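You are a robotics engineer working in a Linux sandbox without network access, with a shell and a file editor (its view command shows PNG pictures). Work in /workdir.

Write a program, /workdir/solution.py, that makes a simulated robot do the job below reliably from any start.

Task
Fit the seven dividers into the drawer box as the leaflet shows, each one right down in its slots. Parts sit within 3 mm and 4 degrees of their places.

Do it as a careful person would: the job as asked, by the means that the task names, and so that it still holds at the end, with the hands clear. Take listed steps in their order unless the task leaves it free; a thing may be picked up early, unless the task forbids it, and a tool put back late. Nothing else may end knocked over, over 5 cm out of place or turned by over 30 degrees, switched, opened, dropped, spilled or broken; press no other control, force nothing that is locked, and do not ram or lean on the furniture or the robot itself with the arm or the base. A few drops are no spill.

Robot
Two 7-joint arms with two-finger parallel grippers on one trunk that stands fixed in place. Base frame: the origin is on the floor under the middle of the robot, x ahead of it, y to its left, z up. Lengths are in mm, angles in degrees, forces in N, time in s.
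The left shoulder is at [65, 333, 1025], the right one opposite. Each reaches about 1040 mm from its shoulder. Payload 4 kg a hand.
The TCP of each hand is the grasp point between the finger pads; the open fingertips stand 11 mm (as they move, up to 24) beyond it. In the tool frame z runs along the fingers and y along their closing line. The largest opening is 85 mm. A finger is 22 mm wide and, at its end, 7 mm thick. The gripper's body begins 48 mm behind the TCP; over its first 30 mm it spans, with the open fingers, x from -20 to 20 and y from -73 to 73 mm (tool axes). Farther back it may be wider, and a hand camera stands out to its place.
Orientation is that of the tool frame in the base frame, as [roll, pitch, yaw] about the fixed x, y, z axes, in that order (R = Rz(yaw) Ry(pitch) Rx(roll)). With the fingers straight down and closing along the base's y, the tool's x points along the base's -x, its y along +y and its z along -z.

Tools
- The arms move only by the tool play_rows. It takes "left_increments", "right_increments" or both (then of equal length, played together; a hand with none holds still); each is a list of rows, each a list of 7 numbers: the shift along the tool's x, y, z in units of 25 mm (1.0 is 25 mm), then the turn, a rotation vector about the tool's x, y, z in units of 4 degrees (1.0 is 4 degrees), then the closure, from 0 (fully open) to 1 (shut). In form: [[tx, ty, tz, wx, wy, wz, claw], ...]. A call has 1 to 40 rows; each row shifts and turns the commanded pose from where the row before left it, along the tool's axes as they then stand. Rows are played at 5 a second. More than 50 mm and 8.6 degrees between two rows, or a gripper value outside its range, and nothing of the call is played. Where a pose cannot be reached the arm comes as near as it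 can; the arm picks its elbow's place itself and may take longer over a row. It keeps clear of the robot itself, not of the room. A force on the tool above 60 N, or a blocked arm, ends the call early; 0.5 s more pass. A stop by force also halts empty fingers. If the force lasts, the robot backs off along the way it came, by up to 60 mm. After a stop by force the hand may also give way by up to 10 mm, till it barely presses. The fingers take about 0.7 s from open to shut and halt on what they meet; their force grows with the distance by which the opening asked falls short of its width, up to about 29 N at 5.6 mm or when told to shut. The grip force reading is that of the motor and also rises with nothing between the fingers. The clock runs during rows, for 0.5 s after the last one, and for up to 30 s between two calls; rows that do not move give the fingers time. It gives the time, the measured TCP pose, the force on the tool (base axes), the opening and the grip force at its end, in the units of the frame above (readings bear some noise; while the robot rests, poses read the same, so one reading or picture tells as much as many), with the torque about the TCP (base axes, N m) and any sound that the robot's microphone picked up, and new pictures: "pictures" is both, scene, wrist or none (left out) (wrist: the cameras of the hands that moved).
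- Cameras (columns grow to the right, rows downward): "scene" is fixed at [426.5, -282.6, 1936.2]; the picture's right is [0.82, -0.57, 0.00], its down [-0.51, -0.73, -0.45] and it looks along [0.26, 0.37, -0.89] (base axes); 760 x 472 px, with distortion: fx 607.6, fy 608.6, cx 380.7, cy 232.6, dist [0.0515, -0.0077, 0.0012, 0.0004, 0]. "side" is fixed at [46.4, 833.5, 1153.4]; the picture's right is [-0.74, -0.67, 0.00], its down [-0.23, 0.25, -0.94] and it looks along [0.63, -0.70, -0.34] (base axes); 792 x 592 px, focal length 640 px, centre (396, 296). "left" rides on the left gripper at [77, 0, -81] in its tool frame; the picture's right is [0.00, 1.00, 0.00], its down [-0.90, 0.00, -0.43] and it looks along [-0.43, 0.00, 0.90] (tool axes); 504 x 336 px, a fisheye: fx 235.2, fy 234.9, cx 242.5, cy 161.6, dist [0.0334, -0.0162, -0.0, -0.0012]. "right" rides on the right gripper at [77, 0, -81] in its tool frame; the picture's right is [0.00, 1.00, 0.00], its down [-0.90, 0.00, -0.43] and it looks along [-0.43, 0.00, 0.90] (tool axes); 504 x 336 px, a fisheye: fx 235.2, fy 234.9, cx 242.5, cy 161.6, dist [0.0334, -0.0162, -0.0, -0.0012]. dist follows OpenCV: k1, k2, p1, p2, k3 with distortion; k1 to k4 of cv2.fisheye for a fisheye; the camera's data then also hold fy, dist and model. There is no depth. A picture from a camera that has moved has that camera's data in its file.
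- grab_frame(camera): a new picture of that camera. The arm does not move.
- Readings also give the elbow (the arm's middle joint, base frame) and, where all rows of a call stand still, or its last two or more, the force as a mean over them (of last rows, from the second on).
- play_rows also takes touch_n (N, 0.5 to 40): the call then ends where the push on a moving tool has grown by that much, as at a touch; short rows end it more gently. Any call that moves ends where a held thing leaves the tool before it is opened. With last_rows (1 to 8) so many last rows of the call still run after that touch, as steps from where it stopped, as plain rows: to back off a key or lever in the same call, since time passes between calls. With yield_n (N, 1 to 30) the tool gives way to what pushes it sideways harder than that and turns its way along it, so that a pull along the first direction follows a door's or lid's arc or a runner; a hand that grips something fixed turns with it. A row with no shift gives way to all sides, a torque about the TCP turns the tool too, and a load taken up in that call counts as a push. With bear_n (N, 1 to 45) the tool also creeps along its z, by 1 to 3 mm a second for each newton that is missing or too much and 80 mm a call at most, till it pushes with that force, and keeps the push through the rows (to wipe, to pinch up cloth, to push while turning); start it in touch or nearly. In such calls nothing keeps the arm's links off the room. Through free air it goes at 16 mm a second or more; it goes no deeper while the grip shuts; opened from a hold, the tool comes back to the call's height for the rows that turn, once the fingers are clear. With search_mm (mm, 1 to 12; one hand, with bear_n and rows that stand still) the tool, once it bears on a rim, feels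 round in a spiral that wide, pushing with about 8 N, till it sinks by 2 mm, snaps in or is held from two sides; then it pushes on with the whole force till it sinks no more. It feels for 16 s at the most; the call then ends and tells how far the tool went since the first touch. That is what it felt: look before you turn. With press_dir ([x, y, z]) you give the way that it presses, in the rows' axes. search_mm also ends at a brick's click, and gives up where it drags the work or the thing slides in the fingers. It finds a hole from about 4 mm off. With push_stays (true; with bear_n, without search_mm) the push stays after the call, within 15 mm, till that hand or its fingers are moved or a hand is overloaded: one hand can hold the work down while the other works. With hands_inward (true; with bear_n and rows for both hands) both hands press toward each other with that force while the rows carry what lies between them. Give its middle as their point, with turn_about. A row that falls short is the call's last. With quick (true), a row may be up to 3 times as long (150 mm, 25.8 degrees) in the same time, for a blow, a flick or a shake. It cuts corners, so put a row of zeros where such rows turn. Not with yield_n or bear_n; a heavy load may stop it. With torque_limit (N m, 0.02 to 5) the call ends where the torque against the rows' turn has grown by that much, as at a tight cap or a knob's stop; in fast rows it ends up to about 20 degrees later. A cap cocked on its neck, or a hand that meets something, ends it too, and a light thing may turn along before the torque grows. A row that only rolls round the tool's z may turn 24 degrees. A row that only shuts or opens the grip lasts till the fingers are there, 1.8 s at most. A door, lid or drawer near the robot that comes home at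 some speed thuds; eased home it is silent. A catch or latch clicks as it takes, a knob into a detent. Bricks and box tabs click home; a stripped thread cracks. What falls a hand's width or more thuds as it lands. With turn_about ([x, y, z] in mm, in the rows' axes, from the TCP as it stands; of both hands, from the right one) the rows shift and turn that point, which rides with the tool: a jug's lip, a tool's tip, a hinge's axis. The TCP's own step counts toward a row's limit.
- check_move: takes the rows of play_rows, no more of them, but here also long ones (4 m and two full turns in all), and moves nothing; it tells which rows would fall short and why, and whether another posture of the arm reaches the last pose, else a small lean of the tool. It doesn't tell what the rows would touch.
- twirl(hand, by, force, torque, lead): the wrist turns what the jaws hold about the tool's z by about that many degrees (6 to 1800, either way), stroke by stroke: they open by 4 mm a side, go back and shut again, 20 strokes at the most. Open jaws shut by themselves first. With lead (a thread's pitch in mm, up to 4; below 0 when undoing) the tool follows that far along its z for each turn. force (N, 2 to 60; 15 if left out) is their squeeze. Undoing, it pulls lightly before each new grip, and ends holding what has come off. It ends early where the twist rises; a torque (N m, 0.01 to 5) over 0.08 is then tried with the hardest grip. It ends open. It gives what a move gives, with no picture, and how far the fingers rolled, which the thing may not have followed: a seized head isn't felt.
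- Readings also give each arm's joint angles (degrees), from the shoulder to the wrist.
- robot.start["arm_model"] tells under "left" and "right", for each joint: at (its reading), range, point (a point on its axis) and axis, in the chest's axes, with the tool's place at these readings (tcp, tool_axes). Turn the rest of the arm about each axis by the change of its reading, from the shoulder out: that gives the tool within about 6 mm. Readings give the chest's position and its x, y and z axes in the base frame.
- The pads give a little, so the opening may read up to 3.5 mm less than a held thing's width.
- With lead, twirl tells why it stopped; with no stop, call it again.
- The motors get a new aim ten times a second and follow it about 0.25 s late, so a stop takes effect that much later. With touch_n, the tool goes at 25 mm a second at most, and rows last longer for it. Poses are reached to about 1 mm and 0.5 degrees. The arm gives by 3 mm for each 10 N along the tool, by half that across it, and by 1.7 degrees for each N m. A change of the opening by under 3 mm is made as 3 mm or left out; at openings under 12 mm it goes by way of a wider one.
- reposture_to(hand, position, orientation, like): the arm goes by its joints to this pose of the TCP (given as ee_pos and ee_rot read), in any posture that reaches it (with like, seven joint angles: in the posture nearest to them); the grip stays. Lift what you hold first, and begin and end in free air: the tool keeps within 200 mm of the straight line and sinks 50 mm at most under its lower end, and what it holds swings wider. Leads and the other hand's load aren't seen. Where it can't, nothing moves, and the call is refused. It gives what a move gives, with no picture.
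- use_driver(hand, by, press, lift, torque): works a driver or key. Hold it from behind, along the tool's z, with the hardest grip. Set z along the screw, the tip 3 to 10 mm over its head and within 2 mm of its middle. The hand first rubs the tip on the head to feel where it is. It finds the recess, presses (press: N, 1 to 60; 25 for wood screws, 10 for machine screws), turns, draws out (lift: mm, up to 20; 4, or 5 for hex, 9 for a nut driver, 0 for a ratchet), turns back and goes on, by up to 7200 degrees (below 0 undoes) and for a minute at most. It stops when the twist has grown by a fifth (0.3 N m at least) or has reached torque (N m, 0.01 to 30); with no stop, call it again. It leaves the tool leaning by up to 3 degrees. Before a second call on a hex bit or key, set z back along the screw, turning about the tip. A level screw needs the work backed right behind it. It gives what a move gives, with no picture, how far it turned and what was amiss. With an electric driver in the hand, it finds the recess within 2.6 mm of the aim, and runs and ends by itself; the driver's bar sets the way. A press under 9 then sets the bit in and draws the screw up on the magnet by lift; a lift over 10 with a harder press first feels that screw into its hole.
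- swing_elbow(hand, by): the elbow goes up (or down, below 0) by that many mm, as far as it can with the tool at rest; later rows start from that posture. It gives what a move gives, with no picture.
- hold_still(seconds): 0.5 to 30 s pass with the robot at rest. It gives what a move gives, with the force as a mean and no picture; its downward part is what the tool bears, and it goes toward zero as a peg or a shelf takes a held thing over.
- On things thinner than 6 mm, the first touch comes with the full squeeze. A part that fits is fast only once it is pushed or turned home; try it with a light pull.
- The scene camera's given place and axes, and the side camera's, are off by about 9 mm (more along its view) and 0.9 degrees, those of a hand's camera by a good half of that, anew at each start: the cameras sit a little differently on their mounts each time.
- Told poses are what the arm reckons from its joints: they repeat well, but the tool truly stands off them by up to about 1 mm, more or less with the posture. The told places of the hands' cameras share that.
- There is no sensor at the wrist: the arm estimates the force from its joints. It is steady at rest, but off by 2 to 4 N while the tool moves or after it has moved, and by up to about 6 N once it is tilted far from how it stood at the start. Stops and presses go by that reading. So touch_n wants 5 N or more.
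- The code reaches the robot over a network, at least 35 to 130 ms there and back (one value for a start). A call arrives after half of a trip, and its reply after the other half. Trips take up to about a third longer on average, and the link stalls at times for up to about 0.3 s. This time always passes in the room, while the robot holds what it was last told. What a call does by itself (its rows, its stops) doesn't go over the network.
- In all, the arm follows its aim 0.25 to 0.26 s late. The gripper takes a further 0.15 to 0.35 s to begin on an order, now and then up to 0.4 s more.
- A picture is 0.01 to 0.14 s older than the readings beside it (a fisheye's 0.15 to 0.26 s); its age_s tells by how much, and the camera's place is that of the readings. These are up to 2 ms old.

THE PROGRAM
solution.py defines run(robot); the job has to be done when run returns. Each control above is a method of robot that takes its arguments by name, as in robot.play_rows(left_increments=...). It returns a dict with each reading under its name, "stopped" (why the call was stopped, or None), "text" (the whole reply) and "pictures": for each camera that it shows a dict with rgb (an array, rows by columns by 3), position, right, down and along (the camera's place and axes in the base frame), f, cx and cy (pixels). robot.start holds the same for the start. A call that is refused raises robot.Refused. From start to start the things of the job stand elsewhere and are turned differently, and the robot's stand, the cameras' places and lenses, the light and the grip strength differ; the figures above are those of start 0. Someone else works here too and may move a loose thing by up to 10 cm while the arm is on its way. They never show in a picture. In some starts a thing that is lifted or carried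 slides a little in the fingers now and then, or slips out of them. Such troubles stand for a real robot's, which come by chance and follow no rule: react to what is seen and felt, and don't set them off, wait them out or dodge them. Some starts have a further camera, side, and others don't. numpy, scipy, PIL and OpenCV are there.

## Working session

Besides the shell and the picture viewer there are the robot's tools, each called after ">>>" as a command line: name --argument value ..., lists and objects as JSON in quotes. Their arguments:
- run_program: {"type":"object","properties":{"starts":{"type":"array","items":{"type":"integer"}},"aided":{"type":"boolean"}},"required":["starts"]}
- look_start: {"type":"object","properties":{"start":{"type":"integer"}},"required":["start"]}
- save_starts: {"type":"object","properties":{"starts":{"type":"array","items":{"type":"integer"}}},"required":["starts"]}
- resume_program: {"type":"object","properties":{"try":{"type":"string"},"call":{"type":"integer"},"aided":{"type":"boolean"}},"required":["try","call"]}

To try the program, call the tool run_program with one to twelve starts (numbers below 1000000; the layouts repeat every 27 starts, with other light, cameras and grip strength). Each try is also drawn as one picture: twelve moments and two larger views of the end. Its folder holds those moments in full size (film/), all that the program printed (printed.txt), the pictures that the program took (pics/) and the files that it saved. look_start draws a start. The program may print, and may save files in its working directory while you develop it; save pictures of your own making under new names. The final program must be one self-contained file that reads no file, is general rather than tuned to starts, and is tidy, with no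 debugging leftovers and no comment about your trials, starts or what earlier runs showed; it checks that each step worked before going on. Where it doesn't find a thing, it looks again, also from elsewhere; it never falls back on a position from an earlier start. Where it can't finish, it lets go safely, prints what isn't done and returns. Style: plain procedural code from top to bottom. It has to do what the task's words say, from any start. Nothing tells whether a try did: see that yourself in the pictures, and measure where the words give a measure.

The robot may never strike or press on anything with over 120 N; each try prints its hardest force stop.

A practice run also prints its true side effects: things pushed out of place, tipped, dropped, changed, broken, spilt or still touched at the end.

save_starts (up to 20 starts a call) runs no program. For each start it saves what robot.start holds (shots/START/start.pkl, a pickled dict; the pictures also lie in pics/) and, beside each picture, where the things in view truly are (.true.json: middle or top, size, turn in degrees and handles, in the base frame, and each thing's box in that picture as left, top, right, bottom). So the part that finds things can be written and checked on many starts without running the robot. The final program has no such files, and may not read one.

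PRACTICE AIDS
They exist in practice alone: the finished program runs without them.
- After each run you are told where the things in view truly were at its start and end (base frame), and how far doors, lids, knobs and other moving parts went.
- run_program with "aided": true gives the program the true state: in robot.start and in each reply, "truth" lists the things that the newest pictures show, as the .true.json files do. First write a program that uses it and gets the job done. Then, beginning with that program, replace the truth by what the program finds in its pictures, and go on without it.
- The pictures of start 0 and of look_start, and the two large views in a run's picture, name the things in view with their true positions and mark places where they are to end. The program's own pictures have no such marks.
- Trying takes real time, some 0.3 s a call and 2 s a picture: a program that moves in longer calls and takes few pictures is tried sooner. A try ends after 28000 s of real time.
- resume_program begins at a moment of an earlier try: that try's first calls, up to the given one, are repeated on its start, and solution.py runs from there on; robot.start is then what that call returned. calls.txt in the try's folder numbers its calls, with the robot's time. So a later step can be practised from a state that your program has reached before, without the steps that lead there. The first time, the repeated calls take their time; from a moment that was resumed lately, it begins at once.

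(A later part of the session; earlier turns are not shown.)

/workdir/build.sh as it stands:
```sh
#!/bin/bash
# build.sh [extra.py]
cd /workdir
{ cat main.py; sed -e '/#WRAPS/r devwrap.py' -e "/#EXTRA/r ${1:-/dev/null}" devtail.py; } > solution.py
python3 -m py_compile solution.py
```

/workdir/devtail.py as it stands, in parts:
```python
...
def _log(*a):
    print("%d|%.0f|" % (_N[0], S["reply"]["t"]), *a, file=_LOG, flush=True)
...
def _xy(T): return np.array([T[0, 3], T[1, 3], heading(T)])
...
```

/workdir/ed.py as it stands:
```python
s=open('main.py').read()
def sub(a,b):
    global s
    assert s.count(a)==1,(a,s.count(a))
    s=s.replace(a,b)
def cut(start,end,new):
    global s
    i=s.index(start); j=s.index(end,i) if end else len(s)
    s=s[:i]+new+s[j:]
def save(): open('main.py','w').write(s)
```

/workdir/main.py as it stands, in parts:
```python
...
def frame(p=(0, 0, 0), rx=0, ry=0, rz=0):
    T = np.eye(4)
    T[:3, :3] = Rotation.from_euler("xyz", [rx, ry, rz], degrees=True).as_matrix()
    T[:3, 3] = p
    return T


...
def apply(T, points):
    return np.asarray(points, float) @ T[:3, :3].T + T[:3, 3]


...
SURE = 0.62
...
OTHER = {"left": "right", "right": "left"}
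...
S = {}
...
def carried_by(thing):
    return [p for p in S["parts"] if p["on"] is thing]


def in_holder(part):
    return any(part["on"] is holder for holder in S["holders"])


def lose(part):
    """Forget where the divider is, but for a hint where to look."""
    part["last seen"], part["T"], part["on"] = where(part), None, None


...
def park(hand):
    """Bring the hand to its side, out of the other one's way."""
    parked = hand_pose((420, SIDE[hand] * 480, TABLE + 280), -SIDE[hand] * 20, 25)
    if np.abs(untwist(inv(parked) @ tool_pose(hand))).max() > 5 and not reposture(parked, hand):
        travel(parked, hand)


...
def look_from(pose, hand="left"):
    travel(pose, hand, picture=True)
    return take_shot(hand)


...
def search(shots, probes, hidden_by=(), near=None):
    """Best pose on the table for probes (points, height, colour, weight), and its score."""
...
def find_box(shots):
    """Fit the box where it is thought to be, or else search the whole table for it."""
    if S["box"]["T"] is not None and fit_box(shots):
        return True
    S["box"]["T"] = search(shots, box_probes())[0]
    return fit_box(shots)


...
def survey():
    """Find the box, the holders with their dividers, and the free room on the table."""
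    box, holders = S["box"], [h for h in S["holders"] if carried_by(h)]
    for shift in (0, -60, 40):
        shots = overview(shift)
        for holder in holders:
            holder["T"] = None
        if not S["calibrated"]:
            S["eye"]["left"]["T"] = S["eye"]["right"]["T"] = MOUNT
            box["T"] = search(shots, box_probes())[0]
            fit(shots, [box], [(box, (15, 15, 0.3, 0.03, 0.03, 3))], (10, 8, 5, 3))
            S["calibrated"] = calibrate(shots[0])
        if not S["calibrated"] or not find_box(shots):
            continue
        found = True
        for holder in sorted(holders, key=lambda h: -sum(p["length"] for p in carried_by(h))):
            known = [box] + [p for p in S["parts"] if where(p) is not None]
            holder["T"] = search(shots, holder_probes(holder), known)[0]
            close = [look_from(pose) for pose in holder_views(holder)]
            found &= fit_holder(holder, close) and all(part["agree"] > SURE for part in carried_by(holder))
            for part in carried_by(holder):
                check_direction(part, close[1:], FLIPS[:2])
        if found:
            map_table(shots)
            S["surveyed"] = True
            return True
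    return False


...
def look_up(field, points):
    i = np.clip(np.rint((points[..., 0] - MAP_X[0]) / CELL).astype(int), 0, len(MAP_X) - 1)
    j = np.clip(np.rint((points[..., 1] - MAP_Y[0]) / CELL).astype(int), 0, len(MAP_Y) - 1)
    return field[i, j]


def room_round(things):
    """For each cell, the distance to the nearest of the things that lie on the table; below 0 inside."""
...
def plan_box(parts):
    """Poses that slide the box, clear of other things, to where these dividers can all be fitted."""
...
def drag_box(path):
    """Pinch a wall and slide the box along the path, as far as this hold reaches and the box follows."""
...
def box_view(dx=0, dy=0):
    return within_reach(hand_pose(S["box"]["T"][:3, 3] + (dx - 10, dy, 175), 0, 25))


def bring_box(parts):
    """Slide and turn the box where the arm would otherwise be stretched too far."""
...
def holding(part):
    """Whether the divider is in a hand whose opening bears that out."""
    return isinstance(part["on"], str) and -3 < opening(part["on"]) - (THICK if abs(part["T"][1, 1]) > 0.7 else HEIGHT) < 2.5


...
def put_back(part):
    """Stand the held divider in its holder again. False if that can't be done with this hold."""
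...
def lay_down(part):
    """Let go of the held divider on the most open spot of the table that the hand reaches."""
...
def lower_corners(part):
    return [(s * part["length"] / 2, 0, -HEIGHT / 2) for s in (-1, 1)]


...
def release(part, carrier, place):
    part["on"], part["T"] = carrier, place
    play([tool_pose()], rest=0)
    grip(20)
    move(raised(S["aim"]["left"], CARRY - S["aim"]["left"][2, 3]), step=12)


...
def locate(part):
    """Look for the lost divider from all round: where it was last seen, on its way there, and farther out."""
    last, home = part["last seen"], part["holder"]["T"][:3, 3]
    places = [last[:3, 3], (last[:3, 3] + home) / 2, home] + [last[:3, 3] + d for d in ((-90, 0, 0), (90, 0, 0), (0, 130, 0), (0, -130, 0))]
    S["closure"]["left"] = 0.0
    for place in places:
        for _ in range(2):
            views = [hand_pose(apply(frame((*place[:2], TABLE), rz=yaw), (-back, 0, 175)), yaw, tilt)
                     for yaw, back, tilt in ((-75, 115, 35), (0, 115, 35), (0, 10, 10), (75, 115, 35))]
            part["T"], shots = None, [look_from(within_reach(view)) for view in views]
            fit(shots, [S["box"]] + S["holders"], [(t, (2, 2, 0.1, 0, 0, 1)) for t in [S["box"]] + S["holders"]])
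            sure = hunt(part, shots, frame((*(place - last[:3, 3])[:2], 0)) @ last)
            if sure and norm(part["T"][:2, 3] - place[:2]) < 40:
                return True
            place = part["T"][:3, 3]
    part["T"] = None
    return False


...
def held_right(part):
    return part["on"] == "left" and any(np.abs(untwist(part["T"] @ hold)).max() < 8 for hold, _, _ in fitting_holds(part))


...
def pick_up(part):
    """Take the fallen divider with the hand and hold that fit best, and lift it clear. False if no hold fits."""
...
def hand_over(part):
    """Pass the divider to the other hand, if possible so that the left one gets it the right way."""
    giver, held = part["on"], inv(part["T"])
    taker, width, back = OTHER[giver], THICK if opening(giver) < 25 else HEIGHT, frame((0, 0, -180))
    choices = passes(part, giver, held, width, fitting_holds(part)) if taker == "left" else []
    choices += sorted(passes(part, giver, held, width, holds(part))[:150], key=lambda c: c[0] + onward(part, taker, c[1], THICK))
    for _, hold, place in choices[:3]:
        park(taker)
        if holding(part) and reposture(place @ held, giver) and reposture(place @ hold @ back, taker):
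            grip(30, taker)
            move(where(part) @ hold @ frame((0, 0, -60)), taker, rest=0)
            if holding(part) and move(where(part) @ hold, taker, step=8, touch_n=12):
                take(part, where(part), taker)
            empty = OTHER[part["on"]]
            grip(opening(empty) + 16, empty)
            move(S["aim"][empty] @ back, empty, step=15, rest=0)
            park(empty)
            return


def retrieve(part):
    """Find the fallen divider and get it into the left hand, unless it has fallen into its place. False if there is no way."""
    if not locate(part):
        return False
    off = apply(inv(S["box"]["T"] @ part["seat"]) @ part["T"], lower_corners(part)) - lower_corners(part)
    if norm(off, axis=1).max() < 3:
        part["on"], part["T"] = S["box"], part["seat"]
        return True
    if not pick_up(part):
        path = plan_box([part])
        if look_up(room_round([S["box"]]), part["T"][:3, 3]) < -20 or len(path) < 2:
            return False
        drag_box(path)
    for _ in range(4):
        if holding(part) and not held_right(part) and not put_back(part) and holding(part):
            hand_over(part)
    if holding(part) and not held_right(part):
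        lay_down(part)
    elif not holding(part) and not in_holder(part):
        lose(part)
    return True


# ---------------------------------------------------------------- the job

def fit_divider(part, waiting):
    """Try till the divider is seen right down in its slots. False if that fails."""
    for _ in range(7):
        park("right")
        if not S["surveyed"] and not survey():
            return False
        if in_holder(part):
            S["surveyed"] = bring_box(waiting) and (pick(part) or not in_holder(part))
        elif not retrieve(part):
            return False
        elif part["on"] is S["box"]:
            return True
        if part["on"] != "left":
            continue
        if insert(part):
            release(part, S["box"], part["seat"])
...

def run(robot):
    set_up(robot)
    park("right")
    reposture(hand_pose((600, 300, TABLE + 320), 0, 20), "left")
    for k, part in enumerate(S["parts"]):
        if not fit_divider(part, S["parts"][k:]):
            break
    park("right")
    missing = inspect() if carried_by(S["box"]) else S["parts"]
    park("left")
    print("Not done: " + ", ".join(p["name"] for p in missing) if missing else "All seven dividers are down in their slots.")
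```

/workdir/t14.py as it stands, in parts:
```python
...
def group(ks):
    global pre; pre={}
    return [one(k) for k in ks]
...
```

>>> run_program --starts '[106,111,16,24,8,10,22,19]' --aided true

```text
start 106: the program ran to its end; ended at 1225 s after 430 calls; force stops 0; side effects: none; picture: runs/020_start106/film.png
truly, at the start (base frame, mm): drawer box middle [678.0, 234.0, 760.0], turned 90.0 degrees; dark long divider middle [740.0, 533.0, 755.0], turned -10.0 degrees; light long divider middle [748.0, 574.0, 755.0], turned -10.0 degrees; cross divider middle [684.0, -9.0, 755.0], turned -9.0 degrees; cross divider middle [672.0, -92.0, 755.0], turned -9.0 degrees; bridge divider middle [755.0, 615.0, 755.0], turned -10.0 degrees; dark short divider middle [665.0, -134.0, 755.0], turned -9.0 degrees; light short divider middle [678.0, -51.0, 755.0], turned -9.0 degrees; narrow divider holder middle [748.0, 574.0, 733.0], turned -100.0 degrees
truly, at the end (base frame, mm): drawer box middle [647.0, 199.0, 760.0], turned -162.0 degrees; dark long divider middle [653.0, 249.0, 749.0], turned -162.0 degrees; light long divider middle [676.0, 178.0, 749.0], turned -162.0 degrees; cross divider middle [739.0, 229.0, 749.0], turned -72.0 degrees; cross divider middle [624.0, 193.0, 750.0], turned -72.0 degrees; bridge divider middle [774.0, 249.0, 749.0], turned -72.0 degrees; dark short divider middle [550.0, 244.0, 749.0], turned -72.0 degrees; light short divider middle [702.0, 149.0, 749.0], turned -72.0 degrees; narrow divider holder middle [748.0, 574.0, 733.0], turned -100.0 degrees
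All seven dividers are down in their slots.

start 111: the program ran to its end; ended at 1204 s after 424 calls; force stops 0; side effects: none; picture: runs/020_start111/film.png
truly, at the start (base frame, mm): drawer box middle [742.0, 245.0, 760.0], turned -75.0 degrees; dark long divider middle [746.0, 499.0, 755.0], turned -3.0 degrees; light long divider middle [749.0, 541.0, 755.0], turned -3.0 degrees; cross divider middle [695.0, -28.0, 755.0], turned -5.0 degrees; cross divider middle [687.0, -112.0, 755.0], turned -5.0 degrees; bridge divider middle [751.0, 582.0, 755.0], turned -3.0 degrees; dark short divider middle [683.0, -153.0, 755.0], turned -5.0 degrees; light short divider middle [691.0, -70.0, 755.0], turned -5.0 degrees; wide divider holder middle [689.0, -91.0, 733.0], turned -95.0 degrees
truly, at the end (base frame, mm): drawer box middle [815.0, 281.0, 760.0], turned -91.0 degrees; dark long divider middle [771.0, 303.0, 749.0], turned -91.0 degrees; light long divider middle [846.0, 301.0, 749.0], turned -91.0 degrees; cross divider middle [817.0, 376.0, 749.0], turned -1.0 degrees; cross divider middle [814.0, 257.0, 749.0], turned -1.0 degrees; bridge divider middle [811.0, 417.0, 749.0], turned -1.0 degrees; dark short divider middle [741.0, 203.0, 749.0], turned -1.0 degrees; light short divider middle [881.0, 315.0, 749.0], turned -1.0 degrees; narrow divider holder middle [749.0, 540.0, 733.0], turned -93.0 degrees
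All seven dividers are down in their slots.

start 16: the program ran to its end; ended at 699 s after 287 calls; force stops 0; side effects: none; picture: runs/020_start16/film.png
truly, at the start (base frame, mm): drawer box middle [735.0, 207.0, 760.0], turned -167.0 degrees; dark long divider middle [719.0, 502.0, 755.0], turned -11.0 degrees; light long divider middle [726.0, 543.0, 755.0], turned -11.0 degrees; cross divider middle [723.0, -29.0, 755.0], turned -8.0 degrees; cross divider middle [712.0, -112.0, 755.0], turned -8.0 degrees; bridge divider middle [734.0, 584.0, 755.0], turned -11.0 degrees; dark short divider middle [706.0, -154.0, 755.0], turned -8.0 degrees; light short divider middle [718.0, -71.0, 755.0], turned -8.0 degrees; narrow divider holder middle [726.0, 543.0, 733.0], turned -101.0 degrees; wide divider holder middle [715.0, -91.0, 733.0], turned -98.0 degrees
truly, at the end (base frame, mm): drawer box middle [656.0, 228.0, 760.0], turned -115.0 degrees; dark long divider middle [624.0, 266.0, 749.0], turned -115.0 degrees; light long divider middle [692.0, 235.0, 749.0], turned -115.0 degrees; cross divider middle [696.0, 316.0, 749.0], turned -25.0 degrees; cross divider middle [646.0, 207.0, 749.0], turned -25.0 degrees; bridge divider middle [706.0, 355.0, 749.0], turned -25.0 degrees; dark short divider middle [557.0, 187.0, 749.0], turned -25.0 degrees; light short divider middle [730.0, 234.0, 749.0], turned -25.0 degrees; narrow divider holder middle [727.0, 543.0, 733.0], turned -101.0 degrees
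All seven dividers are down in their slots.

start 24: the program ran to its end; ended at 799 s after 312 calls; force stops 0; side effects: none; picture: runs/020_start24/film.png
truly, at the start (base frame, mm): drawer box middle [742.0, 259.0, 760.0], turned -82.0 degrees; dark long divider middle [739.0, 518.0, 755.0], turned 5.0 degrees; light long divider middle [735.0, 560.0, 755.0], turned 5.0 degrees; cross divider middle [693.0, 0.0, 755.0], turned 1.0 degrees; cross divider middle [694.0, -84.0, 755.0], turned 1.0 degrees; bridge divider middle [731.0, 602.0, 755.0], turned 5.0 degrees; dark short divider middle [695.0, -126.0, 755.0], turned 1.0 degrees; light short divider middle [694.0, -42.0, 755.0], turned 1.0 degrees; wide divider holder middle [694.0, -63.0, 733.0], turned -89.0 degrees
truly, at the end (base frame, mm): drawer box middle [742.0, 259.0, 760.0], turned -82.0 degrees; dark long divider middle [695.0, 273.0, 749.0], turned -82.0 degrees; light long divider middle [770.0, 283.0, 749.0], turned -82.0 degrees; cross divider middle [729.0, 353.0, 749.0], turned 8.0 degrees; cross divider middle [746.0, 234.0, 749.0], turned 8.0 degrees; bridge divider middle [716.0, 392.0, 749.0], turned 8.0 degrees; dark short divider middle [682.0, 170.0, 749.0], turned 8.0 degrees; light short divider middle [802.0, 303.0, 749.0], turned 9.0 degrees; narrow divider holder middle [735.0, 560.0, 733.0], turned -85.0 degrees
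All seven dividers are down in their slots.

start 8: the program ran to its end; ended at 912 s after 332 calls; force stops 0; side effects: none; picture: runs/020_start8/film.png
truly, at the start (base frame, mm): drawer box middle [751.0, 262.0, 760.0], turned -101.0 degrees; dark long divider middle [737.0, 515.0, 755.0], turned 8.0 degrees; light long divider middle [731.0, 557.0, 755.0], turned 8.0 degrees; cross divider middle [708.0, -7.0, 755.0], turned 1.0 degrees; cross divider middle [710.0, -91.0, 755.0], turned 1.0 degrees; bridge divider middle [725.0, 598.0, 755.0], turned 8.0 degrees; dark short divider middle [710.0, -133.0, 755.0], turned 1.0 degrees; light short divider middle [709.0, -49.0, 755.0], turned 1.0 degrees; wide divider holder middle [709.0, -70.0, 733.0], turned -89.0 degrees
truly, at the end (base frame, mm): drawer box middle [712.0, 291.0, 760.0], turned -96.0 degrees; dark long divider middle [669.0, 316.0, 749.0], turned -96.0 degrees; light long divider middle [744.0, 309.0, 749.0], turned -96.0 degrees; cross divider middle [722.0, 387.0, 749.0], turned -6.0 degrees; cross divider middle [710.0, 267.0, 749.0], turned -6.0 degrees; bridge divider middle [718.0, 427.0, 750.0], turned -6.0 degrees; dark short divider middle [633.0, 219.0, 749.0], turned -5.0 degrees; light short divider middle [780.0, 320.0, 749.0], turned -6.0 degrees; narrow divider holder middle [731.0, 557.0, 733.0], turned -82.0 degrees
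All seven dividers are down in their slots.

start 10: the program ran to its end; ended at 1100 s after 389 calls; force stops 0; side effects: none; picture: runs/020_start10/film.png
truly, at the start (base frame, mm): drawer box middle [685.0, 261.0, 760.0], turned -91.0 degrees; dark long divider middle [714.0, 514.0, 755.0], turned 1.0 degrees; light long divider middle [714.0, 556.0, 755.0], turned 1.0 degrees; cross divider middle [679.0, 0.0, 755.0], turned 18.0 degrees; cross divider middle [704.0, -80.0, 755.0], turned 18.0 degrees; bridge divider middle [713.0, 598.0, 755.0], turned 1.0 degrees; dark short divider middle [717.0, -120.0, 755.0], turned 18.0 degrees; light short divider middle [691.0, -40.0, 755.0], turned 18.0 degrees; narrow divider holder middle [714.0, 556.0, 733.0], turned -89.0 degrees; wide divider holder middle [698.0, -60.0, 733.0], turned -72.0 degrees
truly, at the end (base frame, mm): drawer box middle [685.0, 261.0, 760.0], turned -91.0 degrees; dark long divider middle [640.0, 283.0, 749.0], turned -91.0 degrees; light long divider middle [715.0, 281.0, 749.0], turned -91.0 degrees; cross divider middle [687.0, 357.0, 749.0], turned -1.0 degrees; cross divider middle [684.0, 237.0, 750.0], turned -1.0 degrees; bridge divider middle [681.0, 397.0, 749.0], turned -1.0 degrees; dark short divider middle [611.0, 184.0, 749.0], turned -1.0 degrees; light short divider middle [751.0, 296.0, 749.0], turned -1.0 degrees; narrow divider holder middle [713.0, 556.0, 733.0], turned -89.0 degrees
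All seven dividers are down in their slots.

start 22: the program ran to its end; ended at 1052 s after 372 calls; force stops 0; side effects: none; picture: runs/020_start22/film.png
truly, at the start (base frame, mm): drawer box middle [699.0, 262.0, 760.0], turned -87.0 degrees; dark long divider middle [720.0, 506.0, 755.0], turned -12.0 degrees; light long divider middle [729.0, 547.0, 755.0], turned -12.0 degrees; cross divider middle [706.0, -21.0, 755.0], turned -8.0 degrees; cross divider middle [694.0, -104.0, 755.0], turned -8.0 degrees; bridge divider middle [738.0, 588.0, 755.0], turned -12.0 degrees; dark short divider middle [688.0, -146.0, 755.0], turned -8.0 degrees; light short divider middle [700.0, -63.0, 755.0], turned -8.0 degrees; wide divider holder middle [697.0, -84.0, 733.0], turned -98.0 degrees
truly, at the end (base frame, mm): drawer box middle [699.0, 261.0, 760.0], turned -87.0 degrees; dark long divider middle [653.0, 280.0, 749.0], turned -87.0 degrees; light long divider middle [728.0, 284.0, 749.0], turned -86.0 degrees; cross divider middle [693.0, 357.0, 749.0], turned 3.0 degrees; cross divider middle [701.0, 237.0, 749.0], turned 4.0 degrees; bridge divider middle [683.0, 396.0, 749.0], turned 3.0 degrees; dark short divider middle [633.0, 178.0, 749.0], turned 3.0 degrees; light short divider middle [762.0, 301.0, 749.0], turned 4.0 degrees; narrow divider holder middle [729.0, 547.0, 733.0], turned -102.0 degrees
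All seven dividers are down in their slots.

start 19: the program ran to its end; ended at 1041 s after 369 calls; force stops 0; side effects: none; picture: runs/020_start19/film.png
truly, at the start (base frame, mm): drawer box middle [714.0, 195.0, 760.0], turned 179.0 degrees; dark long divider middle [712.0, 499.0, 755.0], turned -1.0 degrees; light long divider middle [713.0, 541.0, 755.0], turned -1.0 degrees; cross divider middle [704.0, -1.0, 755.0], turned 18.0 degrees; cross divider middle [731.0, -81.0, 755.0], turned 18.0 degrees; bridge divider middle [714.0, 583.0, 755.0], turned -1.0 degrees; dark short divider middle [744.0, -121.0, 755.0], turned 18.0 degrees; light short divider middle [718.0, -41.0, 755.0], turned 18.0 degrees; narrow divider holder middle [713.0, 541.0, 733.0], turned -91.0 degrees; wide divider holder middle [724.0, -61.0, 733.0], turned -72.0 degrees
truly, at the end (base frame, mm): drawer box middle [766.0, 273.0, 760.0], turned -89.0 degrees; dark long divider middle [722.0, 294.0, 749.0], turned -89.0 degrees; light long divider middle [796.0, 294.0, 749.0], turned -89.0 degrees; cross divider middle [766.0, 369.0, 749.0], turned 1.0 degrees; cross divider middle [767.0, 249.0, 749.0], turned 1.0 degrees; bridge divider middle [758.0, 409.0, 749.0], turned 1.0 degrees; dark short divider middle [696.0, 194.0, 749.0], turned 1.0 degrees; light short divider middle [831.0, 309.0, 749.0], turned 0.0 degrees; narrow divider holder middle [713.0, 541.0, 733.0], turned -91.0 degrees
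All seven dividers are down in their slots.
```

```bash
cd /workdir && cp main.py v/main_020.py && cat > lg2.py <<'EOF'
import re,sys,glob
for d in sorted(glob.glob('runs/%s_start%s'%(sys.argv[1],sys.argv[2] if len(sys.argv)>2 else '*'))):
    out=[]; c=0; tries=[]
    for l in open(d+'/log.txt'):
        l=re.sub(r'(light|dark|first|second|bridge) (\w+ )?divider ','',l.strip()); b=l.split('| ',1)[-1]; n=l.split('|')[0]
        if b.startswith('settle'): c+=1
        elif b.startswith('insert'):
            if c or 'True' in b: tries.append(c if 'True' in b else -c)
            c=0
        elif b.startswith('INJECTED'): out.append('\n  %s INJ'%n)
        elif b.startswith('STOP') and 'injected' not in b and 'row 0' not in b: out.append(('\n  %s SLIP'%n if 'left the tool' in b else '%s:touch'%n if 'as much as was asked' in b else n+':'+b[:90]))
        elif b.startswith('hunt'): out.append('hunt%s%s'%('' if 'True' in b else '-NO',[round(float(x)) for x in re.findall(r'-?\d+\.\d*',b)[1:]]))
        elif b.startswith('pick_up'): out.append('up:'+(re.sub(r' width.*','',b[8:]).replace('True on ','')))
        elif b.startswith('hand_over'): out.append('pass:'+re.search(r'on (\w+)',b).group(1))
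        elif b.startswith('drag_box'): out.append('drag'+str([round(float(x)) for x in re.findall(r'-?\d+\.\d*',b)])+('' if 'True' in b else '-NO'))
        elif b.startswith('put_back') and 'True' in b or b.startswith(('lay_down','REFUSED','SOUND')): out.append(n+':'+b[:110])
        elif 'False' in b and b.startswith(('survey','seated','sight','reposture','locate','retrieve','check_dir','take','find_box','pick ')): out.append(n+':'+b[:60])
        elif b.startswith('survey'): out.append('survey')
    print(d[9:],tries,' '.join(out).replace(', ',','))
EOF
python3 lg2.py 020
```

```text
start10 [1, 1, 1, 1, 1, 1, 1] survey 
  65 INJ hunt[736,450,801,0,1,-26] hunt[736,450,801,0,1,-26] up:left 
  149 INJ hunt[686,-6,752,80,-1,9] hunt[686,-8,750,90,0,9] up:right pass:left 
  271 INJ hunt[685,472,744,1,-1,2] hunt[685,472,744,0,-1,2] up:left 319:pick False [ 17.6  -0.6 -25. ] [ 47.  59.  21.  55.   2.  53 hunt[692,-43,756,9,0,18] up:left
start106 [1, 1, 1, 1, 1, 1, 1] survey drag[665,266,-113] 
  75 INJ hunt[786,421,780,-90,1,-51] hunt[786,421,781,-90,1,-51] up:left pass:right pass:left 
  164 INJ hunt[677,334,778,90,1,-72] up:left pass:right pass:left 
  292 INJ hunt[673,444,742,0,-3,-22] hunt[672,443,752,6,0,-22] up:False on None drag[667,206,-162] hunt[673,444,742,0,0,-22] up:left
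start111 [1, 1, 1, 1, 1, 1, 1] survey 
  50 INJ hunt[774,317,778,3,11,-56] up:left 
  96 INJ hunt[754,494,749,-90,0,-2] hunt[754,494,749,-89,0,-2] up:left pass:right pass:left 
  237 SLIP 237:SOUND ['heard: thud'] hunt[746,562,770,0,0,-2] hunt[746,562,770,0,-1,-2] 
  258 SLIP up:left hunt[747,565,770,0,0,0] up:left 
  302 INJ hunt[723,33,724,-92,0,18] hunt[724,33,724,-90,0,18] up:False on None drag[814,301,-91] hunt[724,33,724,-88,0,18] up:right pass:left
start16 [1, 1, 1, 1, 1, 1, 1] survey drag[664,248,-115] 
  134 SLIP 135:pick False [ -7.7  -0.  -24.8] [ 50.  58.  40.  63. -33.  46 hunt[726,-30,756,0,0,-8] up:left 271:touch
start19 [1, 1, 1, 1, 1, 1, 1] survey drag[665,268,-99] 107:touch 
  178 SLIP 179:pick False [ -1.4  -0.  -25.2] [-20.  48.  13.  75. -35.  40 hunt[707,583,755,0,0,-1] up:left 
  223 INJ hunt[717,182,760,-85,-33,72] hunt[717,181,757,-86,-33,72] up:right pass:left 
  296 INJ hunt[685,47,743,0,0,-2] hunt[685,47,743,0,1,-2] up:False on None drag[766,294,-90] hunt[685,47,742,0,-1,-2] up:left
start22 [1, 1, 1, 1, 1, 1] survey 
  50 INJ hunt[713,336,760,97,10,-61] up:left pass:right pass:left 
  193 INJ hunt[721,137,798,0,-1,3] hunt[721,138,797,0,-1,3] up:left 
  250 INJ hunt[683,397,749,0,0,4] 
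  293 INJ hunt[636,178,778,92,1,56] up:left pass:right pass:left 357:touch
start24 [1, 1, 1, 1, 1, 1, 1] survey 
  77 INJ hunt[749,386,798,0,0,-35] up:left 
  124 SLIP 125:pick False [  1.1   0.1 -25.1] [ 55.  56.  43.  73. -32.  41 hunt[694,0,756,0,0,1] up:left 
  169 INJ hunt[746,187,778,-91,1,8] up:right pass:left
start8 [1, 1, 1, 1, 1, 1] survey drag[714,312,-96] 
  120 INJ hunt[705,205,799,1,0,-2] hunt[705,205,798,0,0,-2] up:left 
  203 INJ hunt[718,427,749,-2,0,-6] 
  219 INJ hunt[797,288,779,-179,59,-167] hunt[797,288,779,-178,59,-166] up:left pass:right pass:left
```

```bash
cd /workdir && awk -F'|' '$1>=312 && $1<=322' runs/020_start10/log.txt | cut -c1-200; echo; awk -F'|' '$1>=262 && $1<=280' runs/020_start16/log.txt | grep -v "fit#\|truth\|repos" | cut -c1-200; echo;  awk -F'|' '$1>=98 && $1<=116' runs/020_start19/log.txt | grep -v "fit#\|truth\|repos"| cut -c1-200; echo;  awk -F'|' '$1>=348 && $1<=366' runs/020_start22/log.txt | grep -v "fit#\|truth\|repos"| cut -c1-200
```

```text
316|920| reposture  True right [ 420. -480. 1000.] [-25.   5.  16. 116. -31.  50.  79.]
318|926|   fit#126 holder 0.86 light short 0.39 dark short  0.94 | [-0.6  0.2  0.1  0.   0.   0.1] [ 1.7 -0.3  0.   1.5  0.  -0.1] [ 0.  -0.1  0.   0.2  0.  -0.1]
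319|927| pick light short divider False [ 17.6  -0.6 -25. ] [ 47.  59.  21.  55.   2.  53. -57.]

264|652| sight dark short divider True 0.75 [  2.5   0.3 106.6   0.2   0.5  -0.4]
267|660| settle  [ 0.4  0.2 53.1  0.1  0.1  0.3]
270|662| sight dark short divider True 0.89 [ 1.3  0.  37.9 -0.1  0.5  0.2]
271|662| STOP row 15 (left hand): the force on the tool changed by as much as was asked ([547.3, 191.3, 772.4], [-1.5, 0.2, -0.2])
271|667| insert dark short divider True
276|673| seated dark short divider True 0.99 [1.3 0.8]

101|277| sight dark long divider True 0.80 [ -0.8  -0.1 104.6   0.4  -0.   -0. ]
103|284| settle  [-0.4  0.1 53.3  0.4 -0.  -0. ]
106|287| sight dark long divider True 0.90 [-0.2  0.7 37.8  0.7 -0.5 -0. ]
107|287| STOP row 15 (left hand): the force on the tool changed by as much as was asked ([621.1, 280.2, 770.1], [1.1, 0.7, 1.1])
107|293| insert dark long divider True
112|299| seated dark long divider True 0.90 [-0.1  0.3]

351|1006| check_direction dark short divider True
351|1006| sight dark short divider True 0.80 [  0.1  -0.2 103.6  -0.    1.9   0.3]
353|1012| settle  [ 0.1  0.4 53.   0.2 -0.2 -0.2]
356|1014| check_direction dark short divider True
356|1014| sight dark short divider True 0.92 [ 1.1  0.4 39.6  0.1 -0.6 -0.1]
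357|1014| STOP row 14 (left hand): the force on the tool changed by as much as was asked ([621.5, 177.1, 773.5], [0.2, 0.5, 0.8])
357|1020| insert dark short divider True
362|1026| seated dark short divider True 0.98 [0.6 0.2]
```

```bash
cd /workdir && python3 - <<'EOF'
from ed import *
sub("    for shift in (0, -60, 40):\n","    for shift, least in ((0, SURE), (-60, SURE), (40, 0.25)):\n")
sub('all(part["agree"] > SURE for part in carried_by(holder))','all(part["agree"] > least for part in carried_by(holder))')
sub('''            if sure and norm(part["T"][:2, 3] - place[:2]) < 40:
                return True''','''            if sure and norm(part["T"][:2, 3] - place[:2]) < 40:
                part["last seen"] = part["T"]
                return True''')
cut("def retrieve(","def run(",'''def retrieve(part):
    """Find the fallen divider and get it into the left hand, unless it has fallen into its place. False if there is no way."""
    if not (find_box([look_from(box_view())]) or survey()) or not locate(part):
        return False
    off = apply(inv(S["box"]["T"] @ part["seat"]) @ part["T"], lower_corners(part)) - lower_corners(part)
    if norm(off, axis=1).max() < 3:
        part["on"], part["T"] = S["box"], part["seat"]
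    elif not pick_up(part):
        # The fingers have no room: slide the box away, unless the divider lies in it.
        path = plan_box([part])
        if look_up(room_round([S["box"]]), part["T"][:3, 3]) < -20 or len(path) < 2:
            return False
        drag_box(path)
    for _ in range(4):
        if holding(part) and not held_right(part) and not put_back(part):
            hand_over(part)
    return True


# ---------------------------------------------------------------- the job

def fit_divider(part, waiting):
    """Try till the divider is seen right down in its slots. False if that fails."""
    for _ in range(7):
        park("right")
        if not S["surveyed"] and not survey():
            return False
        if in_holder(part):
            S["surveyed"] = bring_box(waiting) and (pick(part) or not in_holder(part))
        elif not retrieve(part):
            return False
        elif part["on"] is S["box"]:
            return True
        if holding(part) and held_right(part) and insert(part):
            release(part, S["box"], part["seat"])
            if seated(part):
                return True
            lose(part)
        elif holding(part):
            park(OTHER[part["on"]])
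            S["surveyed"] = False
            if not put_back(part) and holding(part):
                lay_down(part)
        if isinstance(part["on"], str):
            lose(part)
    return False


''')
sub('''    for _, hold, place in choices[:3]:
        park(taker)
        if holding(part) and reposture''','''    for _, hold, place in choices[:3]:
        park(taker)
        if holding(part) and reposture''')
save()
EOF
cat > x_move.py <<'EOF'
_PLAN = {}
def _plan():
    if not _PLAN:
        st = S["robot"].start; rng = np.random.default_rng(int(abs(st["left_ee_pos"][0] * 10 + st["right_ee_pos"][1] * 1000)) + 7)
        kinds = rng.permutation(["pick", "insert", "after_holder", "after_sight", "seated", "box_at_pick"])[:2]
        for kind, n in zip(kinds, rng.permutation(7)[:2]): _PLAN[(str(kind), int(n))] = (rng.uniform(0, 360), rng.uniform(30, 100), rng.uniform(-15, 15))
        _PLAN["done"] = True; _log("PLAN", list(_PLAN))
    return _PLAN
def _shove(kind, part, thing):
    key = (kind, [p["name"] for p in S["parts"]].index(part["name"]))
    if key in _plan():
        a, d, t = _PLAN.pop(key)
        thing["T"] = frame((0.6 * d * np.cos(np.radians(a)), d * np.sin(np.radians(a)), 0)) @ thing["T"] @ frame(rz=t); _log("INJECTED shove", key, _xy(thing["T"]))
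_CUR = [None]
_pick1, _insert1, _seated1, _sight1, _flat1 = pick, insert, seated, sight, fit_holder
def pick(part):
    _CUR[0] = part; _shove("pick", part, part["holder"]); _shove("box_at_pick", part, S["box"]); r = _pick1(part); _CUR[0] = None; return r
def insert(part): _shove("insert", part, S["box"]); return _insert1(part)
def seated(part): _shove("seated", part, S["box"]); return _seated1(part)
def sight(part):
    r = _sight1(part); _shove("after_sight", part, S["box"]); return r
def fit_holder(holder, shots):
    r = _flat1(holder, shots)
    if _CUR[0] is not None: _shove("after_holder", _CUR[0], holder)
    return r
EOF
sed -i "s/elif b.startswith('INJECTED'): out.append('\\\\n  %s INJ'%n)/elif b.startswith('INJECTED'): out.append('\\\\n  %s INJ'%n+(b[14:] if 'shove' in b else ''))/" lg2.py; grep -n INJ lg2.py; ./build.sh x_move.py
```

```text
10:        elif b.startswith('INJECTED'): out.append('\n  %s INJ'%n+(b[14:] if 'shove' in b else ''))
```

>>> run_program --starts '[1,5,9,13,14,17]' --aided true

```text
start 1: the program ran to its end; ended at 580 s after 214 calls; force stops 0; side effects: none; picture: runs/021_start1/film.png
truly, at the start (base frame, mm): drawer box middle [710.0, 261.0, 760.0], turned -93.0 degrees; dark long divider middle [757.0, 505.0, 755.0], turned 8.0 degrees; light long divider middle [751.0, 547.0, 755.0], turned 8.0 degrees; cross divider middle [708.0, -6.0, 755.0], turned -5.0 degrees; cross divider middle [701.0, -90.0, 755.0], turned -5.0 degrees; bridge divider middle [745.0, 588.0, 755.0], turned 8.0 degrees; dark short divider middle [698.0, -131.0, 755.0], turned -5.0 degrees; light short divider middle [705.0, -48.0, 755.0], turned -5.0 degrees; narrow divider holder middle [751.0, 547.0, 733.0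], turned -82.0 degrees; wide divider holder middle [703.0, -69.0, 733.0], turned -95.0 degrees
truly, at the end (base frame, mm): drawer box middle [710.0, 261.0, 760.0], turned -93.0 degrees; dark long divider middle [666.0, 285.0, 749.0], turned -93.0 degrees; light long divider middle [740.0, 281.0, 749.0], turned -93.0 degrees; cross divider middle [708.0, -6.0, 755.0], turned -5.0 degrees; cross divider middle [715.0, 357.0, 749.0], turned -3.0 degrees; bridge divider middle [745.0, 588.0, 755.0], turned 8.0 degrees; dark short divider middle [698.0, -131.0, 755.0], turned -5.0 degrees; light short divider middle [705.0, -48.0, 755.0], turned -5.0 degrees; narrow divider holder middle [751.0, 547.0, 733.0], turned -82.0 degrees
Not done: second cross divider, bridge divider, light short divider, dark short divider

start 5: the program ran to its end; ended at 820 s after 352 calls; force stops 0; side effects: none; picture: runs/021_start5/film.png
truly, at the start (base frame, mm): drawer box middle [728.0, 232.0, 760.0], turned -97.0 degrees; dark long divider middle [754.0, 526.0, 755.0], turned 20.0 degrees; light long divider middle [740.0, 565.0, 755.0], turned 20.0 degrees; cross divider middle [713.0, -33.0, 755.0], turned 3.0 degrees; cross divider middle [718.0, -117.0, 755.0], turned 3.0 degrees; bridge divider middle [726.0, 605.0, 755.0], turned 20.0 degrees; dark short divider middle [721.0, -159.0, 755.0], turned 3.0 degrees; light short divider middle [716.0, -75.0, 755.0], turned 3.0 degrees
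truly, at the end (base frame, mm): drawer box middle [712.0, 229.0, 760.0], turned -89.0 degrees; dark long divider middle [667.0, 249.0, 749.0], turned -89.0 degrees; light long divider middle [741.0, 251.0, 749.0], turned -89.0 degrees; cross divider middle [710.0, 325.0, 749.0], turned 1.0 degrees; cross divider middle [712.0, 205.0, 749.0], turned 1.0 degrees; bridge divider middle [702.0, 365.0, 749.0], turned 1.0 degrees; dark short divider middle [642.0, 148.0, 749.0], turned 1.0 degrees; light short divider middle [776.0, 267.0, 749.0], turned 1.0 degrees; narrow divider holder middle [739.0, 566.0, 733.0], turned -70.0 degrees
truly, parts that move: pizza box left back ear turns from 90 (shut) to 0 (open) degrees: 0 at the start, 0 to 0 on the way, 0 at the end; pizza box left side turns from 90 (shut) to 0 (open) degrees: 0 at the start, 0 to 0 on the way, 0 at the end; pizza box left front ear turns from 90 (shut) to 0 (open) degrees: -0 at the start, -0 to -0 on the way, -0 at the end
All seven dividers are down in their slots.

start 9: the program ran to its end; ended at 615 s after 267 calls; force stops 0; side effects: none; picture: runs/021_start9/film.png
truly, at the start (base frame, mm): drawer box middle [720.0, 237.0, 760.0], turned -97.0 degrees; dark long divider middle [737.0, 503.0, 755.0], turned -1.0 degrees; light long divider middle [738.0, 545.0, 755.0], turned -1.0 degrees; cross divider middle [740.0, -31.0, 755.0], turned -10.0 degrees; cross divider middle [726.0, -114.0, 755.0], turned -10.0 degrees; bridge divider middle [738.0, 587.0, 755.0], turned -1.0 degrees; dark short divider middle [719.0, -155.0, 755.0], turned -10.0 degrees; light short divider middle [733.0, -72.0, 755.0], turned -10.0 degrees; wide divider holder middle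 [730.0, -93.0, 733.0], turned -100.0 degrees; narrow divider holder middle [738.0, 545.0, 733.0], turned -91.0 degrees
truly, at the end (base frame, mm): drawer box middle [721.0, 237.0, 760.0], turned -97.0 degrees; dark long divider middle [679.0, 263.0, 749.0], turned -97.0 degrees; light long divider middle [754.0, 253.0, 749.0], turned -97.0 degrees; cross divider middle [733.0, 332.0, 749.0], turned -7.0 degrees; cross divider middle [718.0, 212.0, 749.0], turned -7.0 degrees; bridge divider middle [731.0, 372.0, 749.0], turned -7.0 degrees; dark short divider middle [640.0, 167.0, 749.0], turned -7.0 degrees; light short divider middle [790.0, 264.0, 749.0], turned -7.0 degrees; narrow divider holder middle [738.0, 545.0, 733.0], turned -91.0 degrees
All seven dividers are down in their slots.

start 13: the program ran to its end; ended at 873 s after 378 calls; force stops 0; side effects: none; picture: runs/021_start13/film.png
truly, at the start (base frame, mm): drawer box middle [765.0, 212.0, 760.0], turned -166.0 degrees; dark long divider middle [709.0, 501.0, 755.0], turned -12.0 degrees; light long divider middle [718.0, 543.0, 755.0], turned -12.0 degrees; cross divider middle [749.0, -28.0, 755.0], turned -19.0 degrees; cross divider middle [722.0, -107.0, 755.0], turned -19.0 degrees; bridge divider middle [727.0, 584.0, 755.0], turned -12.0 degrees; dark short divider middle [708.0, -147.0, 755.0], turned -19.0 degrees; light short divider middle [736.0, -67.0, 755.0], turned -19.0 degrees
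truly, at the end (base frame, mm): drawer box middle [642.0, 241.0, 760.0], turned -120.0 degrees; dark long divider middle [613.0, 281.0, 749.0], turned -120.0 degrees; light long divider middle [679.0, 244.0, 749.0], turned -120.0 degrees; cross divider middle [690.0, 324.0, 750.0], turned -30.0 degrees; cross divider middle [630.0, 220.0, 750.0], turned -30.0 degrees; bridge divider middle [703.0, 362.0, 749.0], turned -30.0 degrees; dark short divider middle [540.0, 207.0, 749.0], turned -30.0 degrees; light short divider middle [717.0, 240.0, 749.0], turned -30.0 degrees; narrow divider holder middle [718.0, 542.0, 733.0], turned -102.0 degrees
All seven dividers are down in their slots.

start 14: the program ran to its end; ended at 714 s after 317 calls; force stops 0; side effects: none; picture: runs/021_start14/film.png
truly, at the start (base frame, mm): drawer box middle [759.0, 245.0, 760.0], turned -111.0 degrees; dark long divider middle [760.0, 519.0, 755.0], turned 13.0 degrees; light long divider middle [750.0, 560.0, 755.0], turned 13.0 degrees; cross divider middle [675.0, -35.0, 755.0], turned -4.0 degrees; cross divider middle [669.0, -118.0, 755.0], turned -4.0 degrees; bridge divider middle [740.0, 601.0, 755.0], turned 13.0 degrees; dark short divider middle [666.0, -160.0, 755.0], turned -4.0 degrees; light short divider middle [672.0, -77.0, 755.0], turned -4.0 degrees; wide divider holder middle [671.0, -97.0, 733.0], turned -94.0 degrees
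truly, at the end (base frame, mm): drawer box middle [718.0, 242.0, 760.0], turned -87.0 degrees; dark long divider middle [672.0, 261.0, 749.0], turned -87.0 degrees; light long divider middle [747.0, 265.0, 749.0], turned -87.0 degrees; cross divider middle [713.0, 338.0, 749.0], turned 3.0 degrees; cross divider middle [719.0, 218.0, 749.0], turned 3.0 degrees; bridge divider middle [703.0, 378.0, 750.0], turned 3.0 degrees; dark short divider middle [651.0, 159.0, 749.0], turned 3.0 degrees; light short divider middle [781.0, 281.0, 749.0], turned 3.0 degrees; narrow divider holder middle [750.0, 560.0, 733.0], turned -77.0 degrees
All seven dividers are down in their slots.

start 17: the program ran to its end; ended at 966 s after 410 calls; force stops 0; side effects: none; picture: runs/021_start17/film.png
truly, at the start (base frame, mm): drawer box middle [729.0, 218.0, 760.0], turned 0.0 degrees; dark long divider middle [722.0, 555.0, 755.0], turned -14.0 degrees; light long divider middle [732.0, 596.0, 755.0], turned -14.0 degrees; cross divider middle [717.0, 33.0, 755.0], turned -12.0 degrees; cross divider middle [699.0, -49.0, 755.0], turned -12.0 degrees; bridge divider middle [743.0, 637.0, 755.0], turned -14.0 degrees; dark short divider middle [691.0, -90.0, 755.0], turned -12.0 degrees; light short divider middle [708.0, -8.0, 755.0], turned -12.0 degrees
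truly, at the end (base frame, mm): drawer box middle [703.0, 268.0, 760.0], turned -23.0 degrees; dark long divider middle [667.0, 235.0, 749.0], turned -23.0 degrees; light long divider middle [695.0, 304.0, 749.0], turned -23.0 degrees; cross divider middle [615.0, 305.0, 749.0], turned 67.0 degrees; cross divider middle [726.0, 259.0, 749.0], turned 67.0 degrees; bridge divider middle [575.0, 313.0, 749.0], turned 68.0 degrees; dark short divider middle [749.0, 171.0, 749.0], turned 67.0 degrees; light short divider middle [695.0, 341.0, 749.0], turned 68.0 degrees; narrow divider holder middle [732.0, 596.0, 733.0], turned -104.0 degrees
All seven dividers are down in their slots.
```

```bash
cd /workdir && python3 lg2.py 021
```

```text
start1 [1, 1, 1] survey 
  99 INJ ('pick',2) [690.7   5.9  -7.4] 105:pick False [ -5.1  -0.2 -25. ] [ 44.  49.  34.  83. -32.  32 hunt[701,-90,754,-1,0,-5] hunt[702,-90,755,0,0,-5] up:left 158:pick False [ -5.3   0.1 -25. ] [ 55.  56.  46.  74. -40.  41 206:survey  False
start13 [1, 1, 1, 1, -1, 1, 1, 1] survey drag[652,259,-120] 
  96 INJ ('insert',1) [ 675.   332.2 -119.2] 102:sight False 0.82 [ -7.8 -15.5 103.5  -0.2  -0.    0.3] 105:sight False 0.82 [ -9.8 -15.4 118.4  -0.2   0.1   0.1] 108:sight False 0.82 [-13.5 -16.  133.4  -0.2   0.1   0.3] 111:sight False 0.82 [-14.8 -15.9 147.9  -0.2  -0.    0.1] 114:sight False 0.82 [-16.  -16.1 162.3  -0.2  -0.    0. ] 117:sight False 0.82 [-15.3 -16.  177.1  -0.2  -0.    0. ] 129:put_back True survey 
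  242 INJ ('after_sight',4) [ 671.7  347.8 -112.5] 248:sight False 0.89 [ 0.9  0.1 38.1  0.1 -0.1 -0.1] 251:sight False 0.89 [-3.6  0.6 74.8  0.1 -0.1  1.3] 254:sight False 0.89 [-27.1   0.4  89.7   0.1  -0.1   7. ] 257:sight False 0.89 [-40.    5.3 104.6   0.1  -0.1   7. ] 260:sight False 0.89 [-39.5   8.9 119.8   0.1  -0.1   7. ] 263:sight False 0.89 [-39.2  10.9 134.1   0.1   0.    7. ] 274:put_back True survey
start14 [1, 1, 1, 1, 1, 1, 1] survey drag[716,263,-87] 
  194 INJ ('after_holder',5) [640.7 -75.8  -2.9] 197:pick False [ -3.2   0.  -25.2] [ 59.  54.  38.  74. -25.  39 survey 
  241 INJ ('insert',6) [ 677.9  225.5 -101. ] 247:sight False 0.94 [  1.4  -0.6 104.5   0.2   0.1   0.3] 250:sight False 0.94 [  2.   -1.4 119.9   0.2   0.1   1.5] 253:sight False 0.94 [  1.4  -1.8 135.1   0.2   0.1   1.3] 256:sight False 0.94 [  1.2  -1.4 150.6   0.2   0.1   1.2] 259:sight False 0.94 [  3.2  -2.4 165.8   0.2   0.1   1.7] 262:sight False 0.94 [  1.9  -1.8 180.8   0.2   0.1   1.4] 273:put_back True survey
start17 [1, 1, 1, 1, 1, 1, 1] survey drag[684,276,-23] 
  138 INJ ('box_at_pick',3) [724.5 337.7 -13.5] 150:sight False 0.95 [ -1.2  -0.2 104.3   0.    0.2   1.5] 153:sight False 0.95 [ 18.8 -14.4 119.1   0.    0.2   9. ] 156:sight False 0.95 [ 16.  -14.5 134.4   0.    0.2   9.1] 159:sight False 0.95 [ 15.5 -14.6 149.2   0.    0.2   9. ] 162:sight False 0.95 [ 15.4 -14.8 164.1   0.    0.2   9. ] 165:sight False 0.95 [ 15.6 -14.8 179.    0.    0.2   9. ] 174:touch 177:put_back True survey 
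  199 SLIP 200:pick False [-12.1  -0.3 -25. ] [ 50.  55.  33.  68. -27.  40 hunt[699,-49,755,0,0,-12] up:left 
  247 SLIP 248:pick False [-14.1   0.2 -25.2] [-26.  58.  15.  56. -39.  54 hunt[743,637,756,1,0,-14] up:left 
  296 INJ ('insert',5) [743.1 273.  -15.4] 302:sight False 0.85 [ 10.9   1.6 104.    0.    0.    4.1] 305:sight False 0.85 [ 17.5  -0.6 118.4   0.    0.    7.3] 308:sight False 0.85 [ 17.3  -0.4 133.3   0.    0.    7.2] 311:sight False 0.85 [ 17.5  -1.2 148.6   0.    0.    7.2] 314:sight False 0.85 [ 17.5  -1.2 164.    0.    0.    7.2] 317:sight False 0.85 [ 18.   -1.7 179.5   0.    0.    7.2] 326:touch 329:put_back True survey
start5 [1, 1, 1, 1, 1, 1, 1] survey drag[711,248,-89] 
  75 INJ ('seated',0) [720.4 176.5 -92.9] 95:sight False 0.88 [ -2.2  -0.5 104.3   0.   -0.2  -0.3] 98:sight False 0.88 [ -2.   -0.1 119.7   0.   -0.2  -0.2] 101:sight False 0.88 [ -3.    0.1 135.2   0.   -0.2  -0.3] 104:sight False 0.88 [ -2.2   0.4 150.6   0.   -0.2  -0. ] 107:sight False 0.88 [ -2.9   1.1 165.5   0.   -0.2  -0.1] 110:sight False 0.88 [ -2.7   1.  180.8   0.   -0.2  -0. ] 123:put_back True survey 
  177 SLIP 178:pick False [  3.1  -0.2 -25. ] [ 54.  60.  44.  61. -30.  49 hunt[713,-37,756,0,-1,4] up:left 
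  246 INJ ('after_holder',4) [718.3 522.3  12.6] 249:pick False [ 12.3   0.5 -24.8] [ -7.  48.  26.  82. -42.  34 survey
start9 [1, 1, 1, 1, 1, 1, 1] survey 
  135 INJ ('pick',3) [ 756.4 -104.5  -24.2] 137:pick False [-24.1  -0.3 -24.9] [ 46.  66.  35.  42. -34.  53 survey 
  228 INJ ('seated',5) [ 703.   253.4 -103.3]
```

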